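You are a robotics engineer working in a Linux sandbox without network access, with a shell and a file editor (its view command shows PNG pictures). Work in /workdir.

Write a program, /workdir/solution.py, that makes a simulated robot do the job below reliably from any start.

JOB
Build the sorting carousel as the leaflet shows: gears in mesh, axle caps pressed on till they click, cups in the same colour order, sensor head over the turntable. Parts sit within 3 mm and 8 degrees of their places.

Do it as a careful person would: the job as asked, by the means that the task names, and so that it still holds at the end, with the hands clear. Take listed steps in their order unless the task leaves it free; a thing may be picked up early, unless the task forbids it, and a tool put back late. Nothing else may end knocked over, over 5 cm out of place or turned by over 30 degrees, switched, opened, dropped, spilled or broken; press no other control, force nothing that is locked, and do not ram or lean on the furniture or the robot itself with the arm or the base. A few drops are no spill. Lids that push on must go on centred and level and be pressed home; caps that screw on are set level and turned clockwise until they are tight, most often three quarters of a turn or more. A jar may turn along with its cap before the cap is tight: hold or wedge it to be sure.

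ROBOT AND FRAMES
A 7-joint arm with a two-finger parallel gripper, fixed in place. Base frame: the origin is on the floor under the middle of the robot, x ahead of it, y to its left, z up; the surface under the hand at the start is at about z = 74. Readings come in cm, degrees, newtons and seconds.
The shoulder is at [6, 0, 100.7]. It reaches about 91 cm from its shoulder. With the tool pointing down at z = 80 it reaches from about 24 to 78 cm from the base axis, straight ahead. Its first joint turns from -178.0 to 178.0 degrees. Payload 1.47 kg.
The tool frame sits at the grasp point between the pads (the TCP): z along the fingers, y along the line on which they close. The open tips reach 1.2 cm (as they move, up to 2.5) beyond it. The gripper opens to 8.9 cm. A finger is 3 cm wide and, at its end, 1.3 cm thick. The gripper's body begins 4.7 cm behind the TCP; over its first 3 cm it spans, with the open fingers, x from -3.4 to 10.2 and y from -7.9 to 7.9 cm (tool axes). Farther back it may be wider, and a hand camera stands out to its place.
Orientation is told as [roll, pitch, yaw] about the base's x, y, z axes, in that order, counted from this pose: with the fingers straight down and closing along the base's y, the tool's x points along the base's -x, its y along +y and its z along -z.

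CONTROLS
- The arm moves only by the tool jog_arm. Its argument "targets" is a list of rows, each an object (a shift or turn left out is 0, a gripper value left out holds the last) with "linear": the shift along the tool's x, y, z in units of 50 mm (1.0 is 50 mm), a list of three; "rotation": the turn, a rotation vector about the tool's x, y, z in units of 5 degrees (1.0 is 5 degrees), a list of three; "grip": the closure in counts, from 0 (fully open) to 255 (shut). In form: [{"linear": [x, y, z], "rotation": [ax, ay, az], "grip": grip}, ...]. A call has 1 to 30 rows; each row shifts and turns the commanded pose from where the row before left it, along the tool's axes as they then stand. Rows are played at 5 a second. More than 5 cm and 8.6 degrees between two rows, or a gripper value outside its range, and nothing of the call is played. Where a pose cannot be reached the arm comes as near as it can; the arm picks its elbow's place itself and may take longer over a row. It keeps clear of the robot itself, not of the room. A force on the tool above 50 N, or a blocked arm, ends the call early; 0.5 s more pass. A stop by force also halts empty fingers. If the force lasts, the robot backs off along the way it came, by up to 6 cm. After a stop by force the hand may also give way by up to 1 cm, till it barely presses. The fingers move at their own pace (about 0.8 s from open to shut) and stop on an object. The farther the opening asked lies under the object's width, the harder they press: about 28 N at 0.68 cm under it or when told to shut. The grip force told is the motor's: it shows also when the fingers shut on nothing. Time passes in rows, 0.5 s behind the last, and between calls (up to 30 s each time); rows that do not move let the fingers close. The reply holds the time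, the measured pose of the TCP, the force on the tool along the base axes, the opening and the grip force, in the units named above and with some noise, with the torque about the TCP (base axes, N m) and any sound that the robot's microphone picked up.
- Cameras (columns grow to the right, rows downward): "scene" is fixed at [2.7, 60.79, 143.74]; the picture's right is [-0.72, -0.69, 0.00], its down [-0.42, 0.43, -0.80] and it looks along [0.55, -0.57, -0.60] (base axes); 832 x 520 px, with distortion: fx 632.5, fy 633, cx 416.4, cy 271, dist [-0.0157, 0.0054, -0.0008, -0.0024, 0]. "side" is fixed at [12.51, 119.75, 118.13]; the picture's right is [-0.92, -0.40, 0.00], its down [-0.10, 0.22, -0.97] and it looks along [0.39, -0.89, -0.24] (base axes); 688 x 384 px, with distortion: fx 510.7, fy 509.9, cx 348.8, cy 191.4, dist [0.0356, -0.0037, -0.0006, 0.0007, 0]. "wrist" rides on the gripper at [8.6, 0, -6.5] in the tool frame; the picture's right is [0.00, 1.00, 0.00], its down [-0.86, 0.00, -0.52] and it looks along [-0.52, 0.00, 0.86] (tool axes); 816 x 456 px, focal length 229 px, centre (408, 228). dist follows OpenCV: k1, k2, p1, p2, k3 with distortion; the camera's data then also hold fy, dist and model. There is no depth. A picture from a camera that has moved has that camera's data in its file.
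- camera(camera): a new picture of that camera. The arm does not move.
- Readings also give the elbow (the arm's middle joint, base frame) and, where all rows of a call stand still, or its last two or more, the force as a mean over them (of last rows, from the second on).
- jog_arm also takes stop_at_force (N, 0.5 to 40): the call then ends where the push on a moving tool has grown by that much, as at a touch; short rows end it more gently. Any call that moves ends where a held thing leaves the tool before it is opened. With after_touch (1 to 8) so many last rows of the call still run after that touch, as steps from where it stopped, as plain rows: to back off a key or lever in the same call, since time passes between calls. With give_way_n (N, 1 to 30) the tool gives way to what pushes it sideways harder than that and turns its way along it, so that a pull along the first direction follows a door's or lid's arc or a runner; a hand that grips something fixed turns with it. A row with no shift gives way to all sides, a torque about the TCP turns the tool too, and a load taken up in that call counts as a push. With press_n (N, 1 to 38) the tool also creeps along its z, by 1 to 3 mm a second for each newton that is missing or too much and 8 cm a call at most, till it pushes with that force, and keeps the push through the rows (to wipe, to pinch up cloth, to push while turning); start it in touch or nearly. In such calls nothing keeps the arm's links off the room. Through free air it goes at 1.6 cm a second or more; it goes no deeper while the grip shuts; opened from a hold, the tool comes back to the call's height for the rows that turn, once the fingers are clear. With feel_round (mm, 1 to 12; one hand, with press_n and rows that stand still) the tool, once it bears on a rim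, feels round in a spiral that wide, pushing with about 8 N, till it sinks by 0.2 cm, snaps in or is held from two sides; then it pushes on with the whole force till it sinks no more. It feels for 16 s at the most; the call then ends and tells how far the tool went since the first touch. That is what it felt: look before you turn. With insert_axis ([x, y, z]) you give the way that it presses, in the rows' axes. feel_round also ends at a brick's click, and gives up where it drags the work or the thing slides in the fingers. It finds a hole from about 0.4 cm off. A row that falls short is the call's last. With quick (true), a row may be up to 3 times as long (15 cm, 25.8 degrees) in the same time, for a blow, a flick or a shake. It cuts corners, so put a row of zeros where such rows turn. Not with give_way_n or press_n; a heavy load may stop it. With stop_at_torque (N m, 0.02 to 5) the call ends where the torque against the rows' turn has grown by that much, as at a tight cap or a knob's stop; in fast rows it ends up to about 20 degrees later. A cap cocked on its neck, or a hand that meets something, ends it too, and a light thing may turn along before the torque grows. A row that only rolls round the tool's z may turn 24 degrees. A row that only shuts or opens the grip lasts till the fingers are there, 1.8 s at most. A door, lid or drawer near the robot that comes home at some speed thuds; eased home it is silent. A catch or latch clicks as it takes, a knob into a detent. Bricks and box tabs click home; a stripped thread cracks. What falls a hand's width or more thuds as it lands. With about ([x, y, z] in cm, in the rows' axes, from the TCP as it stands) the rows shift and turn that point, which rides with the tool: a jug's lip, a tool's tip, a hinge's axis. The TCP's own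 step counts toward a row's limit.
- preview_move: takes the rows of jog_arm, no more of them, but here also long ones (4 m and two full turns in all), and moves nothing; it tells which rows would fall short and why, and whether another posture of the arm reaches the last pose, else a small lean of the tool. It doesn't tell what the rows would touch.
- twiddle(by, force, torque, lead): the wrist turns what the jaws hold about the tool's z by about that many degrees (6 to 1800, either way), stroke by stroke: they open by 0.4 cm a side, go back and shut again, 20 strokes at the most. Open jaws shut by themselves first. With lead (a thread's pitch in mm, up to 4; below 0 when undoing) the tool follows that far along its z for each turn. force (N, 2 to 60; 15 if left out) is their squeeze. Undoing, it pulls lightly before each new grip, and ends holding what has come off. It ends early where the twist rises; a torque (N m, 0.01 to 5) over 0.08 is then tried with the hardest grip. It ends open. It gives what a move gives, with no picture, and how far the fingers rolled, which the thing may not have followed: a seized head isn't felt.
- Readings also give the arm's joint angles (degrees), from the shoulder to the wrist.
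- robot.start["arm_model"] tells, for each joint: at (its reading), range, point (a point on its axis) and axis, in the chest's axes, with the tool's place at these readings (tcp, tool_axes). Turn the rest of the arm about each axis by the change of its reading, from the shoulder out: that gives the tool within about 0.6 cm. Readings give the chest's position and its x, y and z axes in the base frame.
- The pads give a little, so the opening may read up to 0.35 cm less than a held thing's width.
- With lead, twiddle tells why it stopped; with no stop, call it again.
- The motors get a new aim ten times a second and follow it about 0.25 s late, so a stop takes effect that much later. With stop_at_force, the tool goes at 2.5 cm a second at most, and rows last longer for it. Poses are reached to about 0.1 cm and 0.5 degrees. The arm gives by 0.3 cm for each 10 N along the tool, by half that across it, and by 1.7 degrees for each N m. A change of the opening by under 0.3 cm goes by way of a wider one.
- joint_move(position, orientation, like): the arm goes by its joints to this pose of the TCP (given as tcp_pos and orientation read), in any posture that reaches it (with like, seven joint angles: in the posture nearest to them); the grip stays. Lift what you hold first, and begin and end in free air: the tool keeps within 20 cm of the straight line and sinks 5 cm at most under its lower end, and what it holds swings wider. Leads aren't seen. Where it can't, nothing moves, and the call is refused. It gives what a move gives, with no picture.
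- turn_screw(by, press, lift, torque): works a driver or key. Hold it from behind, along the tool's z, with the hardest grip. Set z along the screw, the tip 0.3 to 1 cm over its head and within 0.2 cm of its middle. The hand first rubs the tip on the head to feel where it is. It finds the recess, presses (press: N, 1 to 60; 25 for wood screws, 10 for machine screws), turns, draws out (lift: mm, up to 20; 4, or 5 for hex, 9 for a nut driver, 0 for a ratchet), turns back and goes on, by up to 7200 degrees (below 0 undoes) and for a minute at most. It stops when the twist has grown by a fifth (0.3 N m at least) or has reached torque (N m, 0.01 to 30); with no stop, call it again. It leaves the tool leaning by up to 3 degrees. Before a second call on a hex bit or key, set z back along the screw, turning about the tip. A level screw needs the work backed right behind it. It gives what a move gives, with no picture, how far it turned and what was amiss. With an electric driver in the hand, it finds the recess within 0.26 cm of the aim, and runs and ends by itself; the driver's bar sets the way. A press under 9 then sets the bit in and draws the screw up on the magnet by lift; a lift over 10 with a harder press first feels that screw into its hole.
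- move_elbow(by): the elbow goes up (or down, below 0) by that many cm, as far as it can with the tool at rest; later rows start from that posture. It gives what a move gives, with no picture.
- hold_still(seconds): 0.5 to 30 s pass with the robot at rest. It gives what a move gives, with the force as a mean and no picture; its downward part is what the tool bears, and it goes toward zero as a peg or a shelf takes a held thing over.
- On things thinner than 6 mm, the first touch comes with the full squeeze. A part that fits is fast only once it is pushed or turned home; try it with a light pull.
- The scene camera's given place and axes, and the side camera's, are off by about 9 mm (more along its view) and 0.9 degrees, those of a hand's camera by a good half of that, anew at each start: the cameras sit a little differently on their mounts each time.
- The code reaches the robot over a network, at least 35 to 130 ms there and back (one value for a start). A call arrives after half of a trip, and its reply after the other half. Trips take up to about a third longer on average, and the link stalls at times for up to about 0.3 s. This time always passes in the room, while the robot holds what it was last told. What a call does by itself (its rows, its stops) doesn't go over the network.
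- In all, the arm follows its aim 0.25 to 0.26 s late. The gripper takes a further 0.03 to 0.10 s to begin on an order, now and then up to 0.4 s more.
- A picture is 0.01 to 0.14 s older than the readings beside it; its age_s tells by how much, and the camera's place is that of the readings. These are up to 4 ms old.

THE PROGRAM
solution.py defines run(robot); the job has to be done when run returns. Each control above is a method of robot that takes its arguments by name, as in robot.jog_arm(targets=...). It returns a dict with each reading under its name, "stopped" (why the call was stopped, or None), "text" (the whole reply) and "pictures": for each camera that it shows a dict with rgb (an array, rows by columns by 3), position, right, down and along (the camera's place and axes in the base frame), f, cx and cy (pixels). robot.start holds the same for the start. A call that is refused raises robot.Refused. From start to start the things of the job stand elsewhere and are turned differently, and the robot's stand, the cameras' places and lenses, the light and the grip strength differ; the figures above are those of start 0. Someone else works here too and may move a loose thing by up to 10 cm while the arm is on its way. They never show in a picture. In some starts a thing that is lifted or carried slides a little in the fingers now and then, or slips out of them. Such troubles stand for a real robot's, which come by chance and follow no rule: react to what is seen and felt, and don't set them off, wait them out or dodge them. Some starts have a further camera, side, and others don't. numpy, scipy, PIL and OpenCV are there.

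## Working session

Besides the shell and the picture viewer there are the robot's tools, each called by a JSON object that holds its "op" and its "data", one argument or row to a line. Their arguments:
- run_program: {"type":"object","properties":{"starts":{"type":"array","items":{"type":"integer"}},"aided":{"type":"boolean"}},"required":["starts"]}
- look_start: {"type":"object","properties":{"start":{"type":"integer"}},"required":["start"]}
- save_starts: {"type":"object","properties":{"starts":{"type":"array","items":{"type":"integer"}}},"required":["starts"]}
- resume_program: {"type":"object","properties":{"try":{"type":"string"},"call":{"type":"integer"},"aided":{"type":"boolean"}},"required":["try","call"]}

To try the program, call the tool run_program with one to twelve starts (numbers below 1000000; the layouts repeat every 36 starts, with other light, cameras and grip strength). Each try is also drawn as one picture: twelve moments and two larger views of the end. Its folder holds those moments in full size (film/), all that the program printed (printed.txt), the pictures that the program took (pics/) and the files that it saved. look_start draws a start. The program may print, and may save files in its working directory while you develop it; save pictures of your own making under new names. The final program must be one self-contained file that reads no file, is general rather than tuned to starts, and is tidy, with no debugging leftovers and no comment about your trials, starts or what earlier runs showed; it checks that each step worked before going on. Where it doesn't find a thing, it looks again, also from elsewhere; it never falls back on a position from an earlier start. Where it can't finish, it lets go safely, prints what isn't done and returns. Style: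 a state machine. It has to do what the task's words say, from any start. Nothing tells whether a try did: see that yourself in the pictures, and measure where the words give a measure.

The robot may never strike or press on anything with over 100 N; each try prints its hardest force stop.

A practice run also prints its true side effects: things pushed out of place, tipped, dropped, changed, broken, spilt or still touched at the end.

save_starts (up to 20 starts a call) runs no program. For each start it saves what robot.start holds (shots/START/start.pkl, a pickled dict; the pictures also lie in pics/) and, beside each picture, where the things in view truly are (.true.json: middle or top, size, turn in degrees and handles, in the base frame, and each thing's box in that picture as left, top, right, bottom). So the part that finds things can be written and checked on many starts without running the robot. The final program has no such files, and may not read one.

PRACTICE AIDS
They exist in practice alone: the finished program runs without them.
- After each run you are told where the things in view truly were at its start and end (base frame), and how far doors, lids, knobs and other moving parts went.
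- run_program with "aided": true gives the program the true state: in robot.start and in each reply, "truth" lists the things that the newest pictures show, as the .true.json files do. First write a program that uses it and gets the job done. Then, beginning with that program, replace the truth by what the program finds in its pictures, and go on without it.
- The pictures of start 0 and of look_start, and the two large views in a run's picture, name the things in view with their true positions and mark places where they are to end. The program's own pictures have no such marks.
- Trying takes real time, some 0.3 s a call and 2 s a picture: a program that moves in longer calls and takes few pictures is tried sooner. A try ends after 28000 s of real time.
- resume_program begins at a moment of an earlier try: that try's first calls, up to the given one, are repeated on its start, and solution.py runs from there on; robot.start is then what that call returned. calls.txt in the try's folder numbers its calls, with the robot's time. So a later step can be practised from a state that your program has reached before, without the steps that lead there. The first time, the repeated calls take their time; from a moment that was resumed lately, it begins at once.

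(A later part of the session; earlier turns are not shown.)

{"op": "run_program", "data": {
  "starts": [136,137,141,142,113,114,115,116,117,118,119,120]
}}

```text
start 136: the program ran to its end; ended at 920 s after 394 calls; force stops 0; side effects: none; picture: runs/039_start136/film.png
truly, at the start (base frame, cm): large gear middle [69.7, -28.6, 75.9], turned -74.0 degrees; medium gear middle [58.1, -43.9, 74.5], turned -101.0 degrees; small gear middle [66.3, -40.4, 74.5], turned 78.0 degrees; pinion middle [69.2, -50.5, 75.9], turned 150.0 degrees; brass bush middle [48.8, -23.1, 74.7], turned -49.0 degrees; brass bush middle [44.8, -17.2, 74.7], turned -118.0 degrees; brass bush middle [47.6, -9.1, 74.7], turned 21.0 degrees; brass bush middle [41.5, -24.3, 74.7], turned -119.0 degrees; turntable middle [74.7, 29.3, 75.5], turned 46.0 degrees; red sorting cup middle [59.5, 27.6, 75.2], turned -80.0 degrees; green sorting cup middle [57.9, 19.8, 75.2], turned -127.0 degrees; blue sorting cup middle [49.2, 11.3, 75.2], turned -48.0 degrees; yellow sorting cup middle [44.5, 2.6, 75.2], turned 60.0 degrees; crank handle middle [58.7, -24.9, 75.8], turned -157.0 degrees; square mast middle [49.8, -31.0, 74.7], turned 20.0 degrees; sensor head middle [57.7, -34.4, 75.2], turned -72.0 degrees
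truly, at the end (base frame, cm): large gear middle [66.0, -1.8, 78.3], turned -1.0 degrees; medium gear middle [64.0, -8.0, 76.9], turned -165.0 degrees; small gear middle [67.0, -11.4, 76.9], turned 40.0 degrees; pinion middle [65.2, -14.7, 78.3], turned 180.0 degrees; brass bush middle [66.0, -1.8, 75.7], turned 63.0 degrees; brass bush middle [67.0, -11.4, 75.7], turned -177.0 degrees; brass bush middle [64.0, -8.1, 75.7], turned -42.0 degrees; brass bush middle [65.2, -14.7, 75.7], turned -120.0 degrees; turntable middle [66.0, -1.8, 80.8], turned 87.0 degrees; red sorting cup middle [68.9, -5.1, 81.0], turned -174.0 degrees; green sorting cup middle [69.2, 1.1, 81.0], turned -98.0 degrees; blue sorting cup middle [63.2, 1.3, 81.0], turned -110.0 degrees; yellow sorting cup middle [62.9, -4.7, 81.0], turned 102.0 degrees; crank handle middle [63.8, -14.8, 81.1], turned -180.0 degrees; square mast middle [66.0, 6.6, 80.1], turned 180.0 degrees; sensor head middle [66.0, 4.3, 84.5], turned -90.0 degrees
The carousel is built.

start 137: the program ran to its end; ended at 762 s after 357 calls; force stops 0; side effects: none; picture: runs/039_start137/film.png
truly, at the start (base frame, cm): large gear middle [65.5, -27.8, 75.9], turned -155.0 degrees; medium gear middle [50.6, -38.8, 74.5], turned 71.0 degrees; small gear middle [65.8, -39.8, 74.5], turned 169.0 degrees; pinion middle [54.9, -15.8, 75.9], turned -106.0 degrees; brass bush middle [37.1, 8.3, 74.7], turned -122.0 degrees; brass bush middle [61.0, -15.1, 74.7], turned 59.0 degrees; brass bush middle [44.8, 1.6, 74.7], turned -63.0 degrees; brass bush middle [42.1, -22.3, 74.7], turned -20.0 degrees; turntable middle [66.0, 39.3, 75.5], turned 124.0 degrees; red sorting cup middle [52.4, 22.6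, 75.2], turned 132.0 degrees; green sorting cup middle [46.6, 29.3, 75.2], turned 9.0 degrees; blue sorting cup middle [37.9, 21.4, 75.2], turned -135.0 degrees; yellow sorting cup middle [43.2, 36.8, 75.2], turned 131.0 degrees; crank handle middle [51.1, -23.4, 75.8], turned -180.0 degrees; square mast middle [38.1, -17.1, 74.7], turned 3.0 degrees; sensor head middle [46.5, -14.4, 75.2], turned -103.0 degrees
truly, at the end (base frame, cm): large gear middle [61.0, 8.2, 78.3], turned -90.0 degrees; medium gear middle [59.0, 2.0, 76.9], turned -19.0 degrees; small gear middle [62.0, -1.4, 76.9], turned 107.0 degrees; pinion middle [60.3, -4.7, 78.3], turned -1.0 degrees; brass bush middle [60.2, -4.7, 75.7], turned -150.0 degrees; brass bush middle [61.0, 8.2, 75.7], turned 8.0 degrees; brass bush middle [59.0, 2.0, 75.7], turned -89.0 degrees; brass bush middle [62.0, -1.4, 75.7], turned -62.0 degrees; turntable middle [61.0, 8.2, 80.8], turned 179.0 degrees; red sorting cup middle [64.0, 5.1, 81.0], turned 86.0 degrees; green sorting cup middle [64.2, 11.2, 81.0], turned 38.0 degrees; blue sorting cup middle [58.0, 11.3, 81.0], turned 149.0 degrees; yellow sorting cup middle [58.0, 5.2, 81.0], turned 132.0 degrees; crank handle middle [58.8, -4.7, 81.1], turned 179.0 degrees; square mast middle [61.0, 16.6, 80.1], turned 180.0 degrees; sensor head middle [61.0, 14.3, 84.5], turned -90.0 degrees
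The carousel is built.

start 141: the program ran to its end; ended at 912 s after 420 calls; force stops 0; side effects: none; picture: runs/039_start141/film.png
truly, at the start (base frame, cm): large gear middle [56.5, -37.3, 75.9], turned -1.0 degrees; medium gear middle [68.8, -43.0, 74.5], turned 8.0 degrees; small gear middle [56.8, -54.3, 74.5], turned 124.0 degrees; pinion middle [50.1, -28.0, 75.9], turned 178.0 degrees; brass bush middle [49.5, 3.5, 74.7], turned 87.0 degrees; brass bush middle [47.4, -14.3, 74.7], turned -68.0 degrees; brass bush middle [74.9, -7.6, 74.7], turned 69.0 degrees; brass bush middle [47.4, -18.3, 74.7], turned 71.0 degrees; turntable middle [63.3, 21.1, 75.5], turned 158.0 degrees; red sorting cup middle [39.9, 7.2, 75.2], turned -103.0 degrees; green sorting cup middle [38.1, -13.1, 75.2], turned -105.0 degrees; blue sorting cup middle [46.2, 25.1, 75.2], turned 17.0 degrees; yellow sorting cup middle [41.6, 17.1, 75.2], turned 38.0 degrees; crank handle middle [42.3, -23.0, 75.8], turned 69.0 degrees; square mast middle [41.2, -33.0, 74.7], turned 36.0 degrees; sensor head middle [47.0, -47.8, 75.2], turned -84.0 degrees
truly, at the end (base frame, cm): large gear middle [61.0, -6.8, 78.3], turned 90.0 degrees; medium gear middle [59.0, -13.0, 76.9], turned 124.0 degrees; small gear middle [62.0, -16.4, 76.9], turned 87.0 degrees; pinion middle [60.2, -19.7, 78.3], turned -1.0 degrees; brass bush middle [61.0, -6.9, 75.7], turned 19.0 degrees; brass bush middle [62.0, -16.4, 75.7], turned -88.0 degrees; brass bush middle [60.2, -19.7, 75.7], turned 21.0 degrees; brass bush middle [59.0, -13.0, 75.7], turned 103.0 degrees; turntable middle [61.0, -6.8, 80.8], turned 179.0 degrees; red sorting cup middle [64.1, -9.9, 81.0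], turned 166.0 degrees; green sorting cup middle [64.2, -3.8, 81.0], turned 164.0 degrees; blue sorting cup middle [58.1, -3.7, 81.0], turned -59.0 degrees; yellow sorting cup middle [58.0, -9.9, 81.0], turned 52.0 degrees; crank handle middle [58.8, -19.7, 81.1], turned 179.0 degrees; square mast middle [61.0, 1.6, 80.1], turned 180.0 degrees; sensor head middle [61.0, -0.7, 84.5], turned -90.0 degrees
bush for the pinion: nothing of the right width is between the fingers
The carousel is built.

start 142: the program ran to its end; ended at 827 s after 360 calls; force stops 0; side effects: none; picture: runs/039_start142/film.png
truly, at the start (base frame, cm): large gear middle [68.4, -18.2, 75.9], turned 143.0 degrees; medium gear middle [63.0, -40.7, 74.5], turned 96.0 degrees; small gear middle [52.4, -32.6, 74.5], turned 9.0 degrees; pinion middle [49.6, -13.9, 75.9], turned -176.0 degrees; brass bush middle [44.1, -8.2, 74.7], turned 94.0 degrees; brass bush middle [75.5, -4.1, 74.7], turned 69.0 degrees; brass bush middle [53.4, 10.0, 74.7], turned -14.0 degrees; brass bush middle [49.4, 3.6, 74.7], turned -100.0 degrees; turntable middle [68.9, 34.3, 75.5], turned -75.0 degrees; red sorting cup middle [45.2, 34.5, 75.2], turned -98.0 degrees; green sorting cup middle [55.4, 35.6, 75.2], turned 5.0 degrees; blue sorting cup middle [43.3, 13.7, 75.2], turned 164.0 degrees; yellow sorting cup middle [51.3, 16.9, 75.2], turned 59.0 degrees; crank handle middle [58.9, -26.6, 75.8], turned -79.0 degrees; square mast middle [43.8, -21.0, 74.7], turned 8.0 degrees; sensor head middle [46.9, -2.2, 75.2], turned -152.0 degrees
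truly, at the end (base frame, cm): large gear middle [66.0, 8.2, 78.3], turned 0.0 degrees; medium gear middle [64.0, 2.0, 76.9], turned -76.0 degrees; small gear middle [67.0, -1.4, 76.9], turned -21.0 degrees; pinion middle [65.2, -4.7, 78.3], turned 90.0 degrees; brass bush middle [65.2, -4.7, 75.7], turned 90.0 degrees; brass bush middle [66.0, 8.2, 75.7], turned 0.0 degrees; brass bush middle [64.0, 2.0, 75.7], turned -18.0 degrees; brass bush middle [67.0, -1.4, 75.7], turned -98.0 degrees; turntable middle [66.0, 8.2, 80.8], turned -180.0 degrees; red sorting cup middle [69.1, 5.1, 81.0], turned 172.0 degrees; green sorting cup middle [69.1, 11.2, 81.0], turned 38.0 degrees; blue sorting cup middle [63.0, 11.1, 81.0], turned 105.0 degrees; yellow sorting cup middle [63.0, 5.2, 81.0], turned 89.0 degrees; crank handle middle [63.8, -4.8, 81.1], turned -180.0 degrees; square mast middle [66.0, 16.6, 80.1], turned 180.0 degrees; sensor head middle [66.0, 14.3, 84.5], turned -90.0 degrees
green cup: the arm did not get there (stopped in row 12: the held thing left the tool; the commanded pose is now the measured one)
The carousel is built.

start 113: the program ran to its end; ended at 752 s after 349 calls; force stops 0; side effects: none; picture: runs/039_start113/film.png
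truly, at the start (base frame, cm): large gear middle [74.0, 16.0, 75.9], turned -65.0 degrees; medium gear middle [77.8, -0.6, 74.5], turned 8.0 degrees; small gear middle [69.0, 5.1, 74.5], turned -41.0 degrees; pinion middle [44.8, 22.2, 75.9], turned 175.0 degrees; brass bush middle [31.7, 49.6, 74.7], turned -86.0 degrees; brass bush middle [27.6, 33.8, 74.7], turned -12.0 degrees; brass bush middle [18.9, 39.9, 74.7], turned -92.0 degrees; brass bush middle [38.0, 45.7, 74.7], turned -17.0 degrees; turntable middle [40.0, 63.9, 75.5], turned -63.0 degrees; red sorting cup middle [27.4, 41.9, 75.2], turned -52.0 degrees; green sorting cup middle [45.8, 50.8, 75.2], turned 58.0 degrees; blue sorting cup middle [20.0, 56.5, 75.2], turned -144.0 degrees; yellow sorting cup middle [29.5, 26.9, 75.2], turned 146.0 degrees; crank handle middle [68.6, -11.9, 75.8], turned 89.0 degrees; square mast middle [59.8, 4.9, 74.7], turned 24.0 degrees; sensor head middle [84.6, 5.1, 75.2], turned 152.0 degrees
truly, at the end (base frame, cm): large gear middle [51.5, 34.8, 78.3], turned -44.0 degrees; medium gear middle [54.4, 29.0, 76.9], turned -47.0 degrees; small gear middle [58.9, 28.8, 76.9], turned -71.0 degrees; pinion middle [60.1, 25.1, 78.3], turned 45.0 degrees; brass bush middle [58.9, 28.8, 75.7], turned -118.0 degrees; brass bush middle [54.4, 29.0, 75.7], turned -117.0 degrees; brass bush middle [60.1, 25.1, 75.7], turned -130.0 degrees; brass bush middle [51.5, 34.8, 75.7], turned -20.0 degrees; turntable middle [51.5, 34.8, 80.8], turned -44.0 degrees; red sorting cup middle [55.7, 34.9, 81.0], turned -96.0 degrees; green sorting cup middle [51.4, 39.1, 81.0], turned 104.0 degrees; blue sorting cup middle [47.2, 34.7, 81.0], turned 171.0 degrees; yellow sorting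 cup middle [51.6, 30.5, 81.0], turned -168.0 degrees; crank handle middle [59.1, 24.1, 81.1], turned -135.0 degrees; square mast middle [45.5, 40.8, 80.1], turned -135.0 degrees; sensor head middle [47.2, 39.1, 84.5], turned -45.0 degrees
The carousel is built.

start 114: the program ran to its end; ended at 831 s after 346 calls; force stops 0; side effects: none; picture: runs/039_start114/film.png
truly, at the start (base frame, cm): large gear middle [64.7, -16.6, 75.9], turned 155.0 degrees; medium gear middle [55.4, -33.6, 74.5], turned 156.0 degrees; small gear middle [67.5, -33.1, 74.5], turned 143.0 degrees; pinion middle [55.1, -8.3, 75.9], turned 81.0 degrees; brass bush middle [49.9, 26.4, 74.7], turned -28.0 degrees; brass bush middle [40.8, -29.8, 74.7], turned 5.0 degrees; brass bush middle [37.8, -3.9, 74.7], turned 97.0 degrees; brass bush middle [55.9, -14.0, 74.7], turned -89.0 degrees; turntable middle [76.8, 40.5, 75.5], turned 87.0 degrees; red sorting cup middle [64.5, 29.5, 75.2], turned 65.0 degrees; green sorting cup middle [39.0, 5.2, 75.2], turned -100.0 degrees; blue sorting cup middle [54.0, 37.9, 75.2], turned -74.0 degrees; yellow sorting cup middle [46.5, 49.9, 75.2], turned 151.0 degrees; crank handle middle [47.1, -10.6, 75.8], turned -179.0 degrees; square mast middle [45.6, -23.4, 74.7], turned -11.0 degrees; sensor head middle [47.4, -2.1, 75.2], turned -108.0 degrees
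truly, at the end (base frame, cm): large gear middle [61.0, 13.2, 78.3], turned 0.0 degrees; medium gear middle [59.0, 7.0, 76.9], turned 70.0 degrees; small gear middle [62.0, 3.6, 76.9], turned 85.0 degrees; pinion middle [60.2, 0.3, 78.3], turned 0.0 degrees; brass bush middle [61.0, 13.2, 75.7], turned 53.0 degrees; brass bush middle [60.2, 0.3, 75.7], turned 42.0 degrees; brass bush middle [62.0, 3.6, 75.7], turned 37.0 degrees; brass bush middle [59.0, 7.0, 75.7], turned -159.0 degrees; turntable middle [61.0, 13.2, 80.8], turned 1.0 degrees; red sorting cup middle [64.1, 10.1, 81.0], turned -25.0 degrees; green sorting cup middle [64.0, 16.3, 81.0], turned -69.0 degrees; blue sorting cup middle [57.9, 16.1, 81.0], turned -162.0 degrees; yellow sorting cup middle [58.0, 10.1, 81.0], turned -178.0 degrees; crank handle middle [58.8, 0.3, 81.1], turned -180.0 degrees; square mast middle [61.0, 21.6, 80.1], turned 180.0 degrees; sensor head middle [61.0, 19.3, 84.5], turned -90.0 degrees
bush for the large gear: nothing of the right width is between the fingers
The carousel is built.

start 115: the program ran to its end; ended at 973 s after 391 calls; force stops 0; side effects: none; picture: runs/039_start115/film.png
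truly, at the start (base frame, cm): large gear middle [69.1, -32.3, 75.9], turned 123.0 degrees; medium gear middle [74.0, -46.8, 74.5], turned 3.0 degrees; small gear middle [63.3, -44.6, 74.5], turned 12.0 degrees; pinion middle [54.5, -49.9, 75.9], turned 112.0 degrees; brass bush middle [78.3, 1.3, 74.7], turned 101.0 degrees; brass bush middle [44.2, -33.0, 74.7], turned 145.0 degrees; brass bush middle [40.7, -42.3, 74.7], turned 61.0 degrees; brass bush middle [44.1, -4.0, 74.7], turned 168.0 degrees; turntable middle [79.3, 26.0, 75.5], turned -137.0 degrees; red sorting cup middle [62.2, 11.5, 75.2], turned -98.0 degrees; green sorting cup middle [53.4, -6.6, 75.2], turned -73.0 degrees; blue sorting cup middle [57.8, 33.2, 75.2], turned -63.0 degrees; yellow sorting cup middle [51.2, 10.6, 75.2], turned 106.0 degrees; crank handle middle [42.4, -19.9, 75.8], turned 136.0 degrees; square mast middle [53.3, -23.1, 74.7], turned 5.0 degrees; sensor head middle [50.8, -38.8, 75.2], turned -160.0 degrees
truly, at the end (base frame, cm): large gear middle [66.0, -1.9, 78.3], turned -176.0 degrees; medium gear middle [64.0, -8.0, 76.9], turned 139.0 degrees; small gear middle [67.0, -11.4, 76.9], turned -2.0 degrees; pinion middle [65.3, -14.7, 78.3], turned 178.0 degrees; brass bush middle [66.0, -1.8, 75.7], turned 172.0 degrees; brass bush middle [64.0, -8.0, 75.7], turned 62.0 degrees; brass bush middle [65.2, -14.7, 75.7], turned 91.0 degrees; brass bush middle [67.0, -11.4, 75.7], turned 158.0 degrees; turntable middle [66.0, -1.9, 80.8], turned -84.0 degrees; red sorting cup middle [69.3, -4.5, 81.0], turned 103.0 degrees; green sorting cup middle [68.7, 1.5, 81.0], turned -22.0 degrees; blue sorting cup middle [62.7, 0.8, 81.0], turned -147.0 degrees; yellow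 sorting cup middle [63.3, -5.2, 81.0], turned 143.0 degrees; crank handle middle [63.8, -14.7, 81.1], turned 178.0 degrees; square mast middle [66.0, 6.6, 80.1], turned 180.0 degrees; sensor head middle [66.0, 4.3, 84.5], turned -90.0 degrees
mast: the part does not go home
The carousel is built.

start 116: the program ran to its end; ended at 864 s after 377 calls; force stops 0; side effects: none; picture: runs/039_start116/film.png
truly, at the start (base frame, cm): large gear middle [64.3, -22.5, 75.9], turned 152.0 degrees; medium gear middle [45.2, -43.7, 74.5], turned -125.0 degrees; small gear middle [64.5, -33.1, 74.5], turned -23.0 degrees; pinion middle [53.0, -26.7, 75.9], turned 2.0 degrees; brass bush middle [71.2, 3.5, 74.7], turned -127.0 degrees; brass bush middle [49.9, -4.0, 74.7], turned -113.0 degrees; brass bush middle [45.9, -15.7, 74.7], turned -172.0 degrees; brass bush middle [46.7, -10.3, 74.7], turned -126.0 degrees; turntable middle [68.2, 32.3, 75.5], turned -163.0 degrees; red sorting cup middle [50.2, 37.5, 75.2], turned 112.0 degrees; green sorting cup middle [47.6, 6.0, 75.2], turned 128.0 degrees; blue sorting cup middle [38.7, 28.8, 75.2], turned -52.0 degrees; yellow sorting cup middle [39.5, 41.2, 75.2], turned -75.0 degrees; crank handle middle [43.4, -26.4, 75.8], turned 74.0 degrees; square mast middle [37.5, -20.5, 74.7], turned -13.0 degrees; sensor head middle [65.8, -42.5, 75.2], turned -143.0 degrees
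truly, at the end (base frame, cm): large gear middle [61.0, 3.2, 78.3], turned 0.0 degrees; medium gear middle [59.0, -3.1, 76.9], turned 141.0 degrees; small gear middle [62.0, -6.4, 76.9], turned -48.0 degrees; pinion middle [60.3, -9.7, 78.3], turned 177.0 degrees; brass bush middle [61.0, 3.2, 75.7], turned -124.0 degrees; brass bush middle [59.0, -3.0, 75.7], turned 164.0 degrees; brass bush middle [60.2, -9.7, 75.7], turned 169.0 degrees; brass bush middle [62.0, -6.4, 75.7], turned -112.0 degrees; turntable middle [61.0, 3.2, 80.8], turned 91.0 degrees; red sorting cup middle [64.2, 0.2, 81.0], turned 24.0 degrees; green sorting cup middle [64.0, 6.2, 81.0], turned 159.0 degrees; blue sorting cup middle [58.0, 6.1, 81.0], turned -121.0 degrees; yellow sorting cup middle [58.1, 0.1, 81.0], turned -149.0 degrees; crank handle middle [58.8, -9.7, 81.1], turned 177.0 degrees; square mast middle [61.0, 11.7, 80.1], turned 180.0 degrees; sensor head middle [61.0, 9.3, 84.5], turned -90.0 degrees
The carousel is built.

start 117: the program ran to its end; ended at 792 s after 340 calls; force stops 0; side effects: none; picture: runs/039_start117/film.png
truly, at the start (base frame, cm): large gear middle [65.1, -29.4, 75.9], turned 54.0 degrees; medium gear middle [51.9, -42.0, 74.5], turned -59.0 degrees; small gear middle [60.3, -41.4, 74.5], turned 157.0 degrees; pinion middle [45.6, -25.2, 75.9], turned -82.0 degrees; brass bush middle [42.1, 3.2, 74.7], turned -151.0 degrees; brass bush middle [46.1, -1.1, 74.7], turned 11.0 degrees; brass bush middle [50.1, -35.3, 74.7], turned 78.0 degrees; brass bush middle [70.5, 3.6, 74.7], turned -158.0 degrees; turntable middle [70.2, 30.0, 75.5], turned -121.0 degrees; red sorting cup middle [44.9, 9.1, 75.2], turned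 148.0 degrees; green sorting cup middle [59.9, 15.6, 75.2], turned -86.0 degrees; blue sorting cup middle [40.0, 28.2, 75.2], turned 107.0 degrees; yellow sorting cup middle [36.0, 5.1, 75.2], turned 127.0 degrees; crank handle middle [53.8, -27.3, 75.8], turned -71.0 degrees; square mast middle [40.4, -25.1, 74.7], turned 6.0 degrees; sensor head middle [40.8, -42.5, 75.2], turned 126.0 degrees
truly, at the end (base frame, cm): large gear middle [61.0, -1.8, 78.3], turned -90.0 degrees; medium gear middle [59.0, -8.1, 76.9], turned -92.0 degrees; small gear middle [62.0, -11.4, 76.9], turned 108.0 degrees; pinion middle [60.3, -14.7, 78.3], turned 179.0 degrees; brass bush middle [62.0, -11.4, 75.7], turned -162.0 degrees; brass bush middle [59.0, -8.0, 75.7], turned 17.0 degrees; brass bush middle [60.2, -14.7, 75.7], turned 35.0 degrees; brass bush middle [61.0, -1.9, 75.7], turned 113.0 degrees; turntable middle [61.0, -1.8, 80.8], turned 179.0 degrees; red sorting cup middle [64.1, -4.9, 81.0], turned 56.0 degrees; green sorting cup middle [64.2, 1.1, 81.0], turned -57.0 degrees; blue sorting cup middle [58.1, 1.3, 81.0], turned 17.0 degrees; yellow sorting cup middle [58.0, -4.8, 81.0], turned 155.0 degrees; crank handle middle [58.8, -14.7, 81.1], turned 179.0 degrees; square mast middle [61.0, 6.6, 80.1], turned 180.0 degrees; sensor head middle [61.0, 4.3, 84.5], turned -90.0 degrees
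The carousel is built.

start 118: the program ran to its end; ended at 875 s after 385 calls; force stops 0; side effects: none; picture: runs/039_start118/film.png
truly, at the start (base frame, cm): large gear middle [65.7, -13.2, 75.9], turned -56.0 degrees; medium gear middle [67.0, -30.4, 74.5], turned 85.0 degrees; small gear middle [59.1, -23.8, 74.5], turned -9.0 degrees; pinion middle [52.1, -24.4, 75.9], turned 114.0 degrees; brass bush middle [41.6, 4.4, 74.7], turned -100.0 degrees; brass bush middle [70.5, 0.6, 74.7], turned 152.0 degrees; brass bush middle [45.1, 34.2, 74.7], turned 168.0 degrees; brass bush middle [45.6, 3.1, 74.7], turned -99.0 degrees; turntable middle [68.8, 41.1, 75.5], turned -15.0 degrees; red sorting cup middle [45.8, 40.1, 75.2], turned 110.0 degrees; green sorting cup middle [46.7, 24.5, 75.2], turned 127.0 degrees; blue sorting cup middle [45.9, 10.0, 75.2], turned -174.0 degrees; yellow sorting cup middle [39.4, 14.4, 75.2], turned -82.0 degrees; crank handle middle [48.5, -12.2, 75.8], turned 32.0 degrees; square mast middle [41.4, -19.5, 74.7], turned -19.0 degrees; sensor head middle [39.8, -30.5, 75.2], turned 14.0 degrees
truly, at the end (base frame, cm): large gear middle [61.0, 13.2, 78.3], turned -179.0 degrees; medium gear middle [59.0, 7.0, 76.9], turned 15.0 degrees; small gear middle [62.0, 3.6, 76.9], turned -71.0 degrees; pinion middle [60.3, 0.3, 78.3], turned 178.0 degrees; brass bush middle [60.2, 0.3, 75.7], turned -110.0 degrees; brass bush middle [61.0, 13.2, 75.7], turned 64.0 degrees; brass bush middle [62.0, 3.6, 75.7], turned 136.0 degrees; brass bush middle [59.0, 7.0, 75.7], turned -162.0 degrees; turntable middle [61.0, 13.2, 80.8], turned -89.0 degrees; red sorting cup middle [64.1, 10.2, 81.0],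 turned 31.0 degrees; green sorting cup middle [64.0, 16.2, 81.0], turned 159.0 degrees; blue sorting cup middle [58.0, 16.1, 81.0], turned 127.0 degrees; yellow sorting cup middle [58.1, 10.1, 81.0], turned -82.0 degrees; crank handle middle [58.8, 0.3, 81.1], turned 178.0 degrees; square mast middle [61.0, 21.6, 80.1], turned 180.0 degrees; sensor head middle [61.0, 19.3, 84.5], turned -90.0 degrees
bush for the medium gear: the part has left the fingers
The carousel is built.

start 119: the program ran to its end; ended at 873 s after 381 calls; force stops 0; side effects: none; picture: runs/039_start119/film.png
truly, at the start (base frame, cm): large gear middle [70.0, -13.7, 75.9], turned 136.0 degrees; medium gear middle [72.6, -24.8, 74.5], turned -110.0 degrees; small gear middle [48.0, -31.3, 74.5], turned 77.0 degrees; pinion middle [51.9, -17.4, 75.9], turned -170.0 degrees; brass bush middle [44.4, 10.5, 74.7], turned -46.0 degrees; brass bush middle [48.3, 26.0, 74.7], turned 20.0 degrees; brass bush middle [48.5, -12.0, 74.7], turned -145.0 degrees; brass bush middle [56.9, -8.5, 74.7], turned 139.0 degrees; turntable middle [69.9, 34.5, 75.5], turned -161.0 degrees; red sorting cup middle [50.4, 37.4, 75.2], turned 80.0 degrees; green sorting cup middle [53.3, 10.4, 75.2], turned 159.0 degrees; blue sorting cup middle [41.8, 26.9, 75.2], turned 51.0 degrees; yellow sorting cup middle [50.3, 49.5, 75.2], turned 114.0 degrees; crank handle middle [45.7, 20.1, 75.8], turned 151.0 degrees; square mast middle [47.1, -3.1, 74.7], turned 12.0 degrees; sensor head middle [55.7, -29.5, 75.2], turned 114.0 degrees
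truly, at the end (base frame, cm): large gear middle [66.0, 13.2, 78.3], turned 0.0 degrees; medium gear middle [64.0, 7.0, 76.9], turned 161.0 degrees; small gear middle [67.0, 3.6, 76.9], turned 40.0 degrees; pinion middle [65.2, 0.3, 78.3], turned 0.0 degrees; brass bush middle [65.2, 0.3, 75.7], turned -72.0 degrees; brass bush middle [67.0, 3.6, 75.7], turned 7.0 degrees; brass bush middle [64.0, 7.0, 75.7], turned -150.0 degrees; brass bush middle [66.0, 13.2, 75.7], turned -133.0 degrees; turntable middle [66.0, 13.2, 80.8], turned 90.0 degrees; red sorting cup middle [69.1, 10.1, 81.0], turned -11.0 degrees; green sorting cup middle [69.1, 16.2, 81.0], turned -171.0 degrees; blue sorting cup middle [63.0, 16.2, 81.0], turned -23.0 degrees; yellow sorting cup middle [63.0, 10.2, 81.0], turned 145.0 degrees; crank handle middle [63.8, 0.3, 81.1], turned 180.0 degrees; square mast middle [66.0, 21.6, 80.1], turned 0.0 degrees; sensor head middle [66.0, 19.3, 84.5], turned -90.0 degrees
bush for the large gear: the arm did not get there (stopped in row 15: the held thing left the tool; the commanded pose is now the measured one)
The carousel is built.

start 120: the program ran to its end; ended at 828 s after 377 calls; force stops 0; side effects: none; picture: runs/039_start120/film.png
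truly, at the start (base frame, cm): large gear middle [41.0, -8.5, 75.9], turned 97.0 degrees; medium gear middle [55.4, -36.2, 74.5], turned 147.0 degrees; small gear middle [43.1, -32.2, 74.5], turned 134.0 degrees; pinion middle [51.1, -19.8, 75.9], turned -57.0 degrees; brass bush middle [40.9, -19.0, 74.7], turned -12.0 degrees; brass bush middle [42.7, 21.0, 74.7], turned -146.0 degrees; brass bush middle [45.4, -18.5, 74.7], turned -160.0 degrees; brass bush middle [56.0, -28.6, 74.7], turned -124.0 degrees; turntable middle [68.6, 38.6, 75.5], turned 41.0 degrees; red sorting cup middle [41.4, 34.6, 75.2], turned 109.0 degrees; green sorting cup middle [65.6, 17.5, 75.2], turned 33.0 degrees; blue sorting cup middle [34.2, 20.3, 75.2], turned -93.0 degrees; yellow sorting cup middle [45.7, 26.7, 75.2], turned -141.0 degrees; crank handle middle [39.7, 10.4, 75.8], turned 27.0 degrees; square mast middle [34.2, -20.9, 74.7], turned 20.0 degrees; sensor head middle [33.5, -35.5, 75.2], turned -80.0 degrees
truly, at the end (base frame, cm): large gear middle [56.0, 8.2, 78.3], turned -180.0 degrees; medium gear middle [54.0, 2.0, 76.9], turned 68.0 degrees; small gear middle [57.0, -1.4, 76.9], turned 114.0 degrees; pinion middle [55.2, -4.7, 78.3], turned -90.0 degrees; brass bush middle [57.0, -1.4, 75.7], turned 17.0 degrees; brass bush middle [56.0, 8.2, 75.7], turned 127.0 degrees; brass bush middle [54.0, 2.0, 75.7], turned 138.0 degrees; brass bush middle [55.2, -4.7, 75.7], turned -95.0 degrees; turntable middle [56.0, 8.2, 80.8], turned 89.0 degrees; red sorting cup middle [59.0, 5.1, 81.0], turned 18.0 degrees; green sorting cup middle [59.1, 11.2, 81.0], turned 64.0 degrees; blue sorting cup middle [53.0, 11.2, 81.0], turned -169.0 degrees; yellow sorting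 cup middle [53.0, 5.1, 81.0], turned -126.0 degrees; crank handle middle [53.8, -4.8, 81.1], turned -180.0 degrees; square mast middle [56.0, 16.6, 80.1], turned 180.0 degrees; sensor head middle [56.0, 14.3, 84.5], turned -90.0 degrees
The carousel is built.
```

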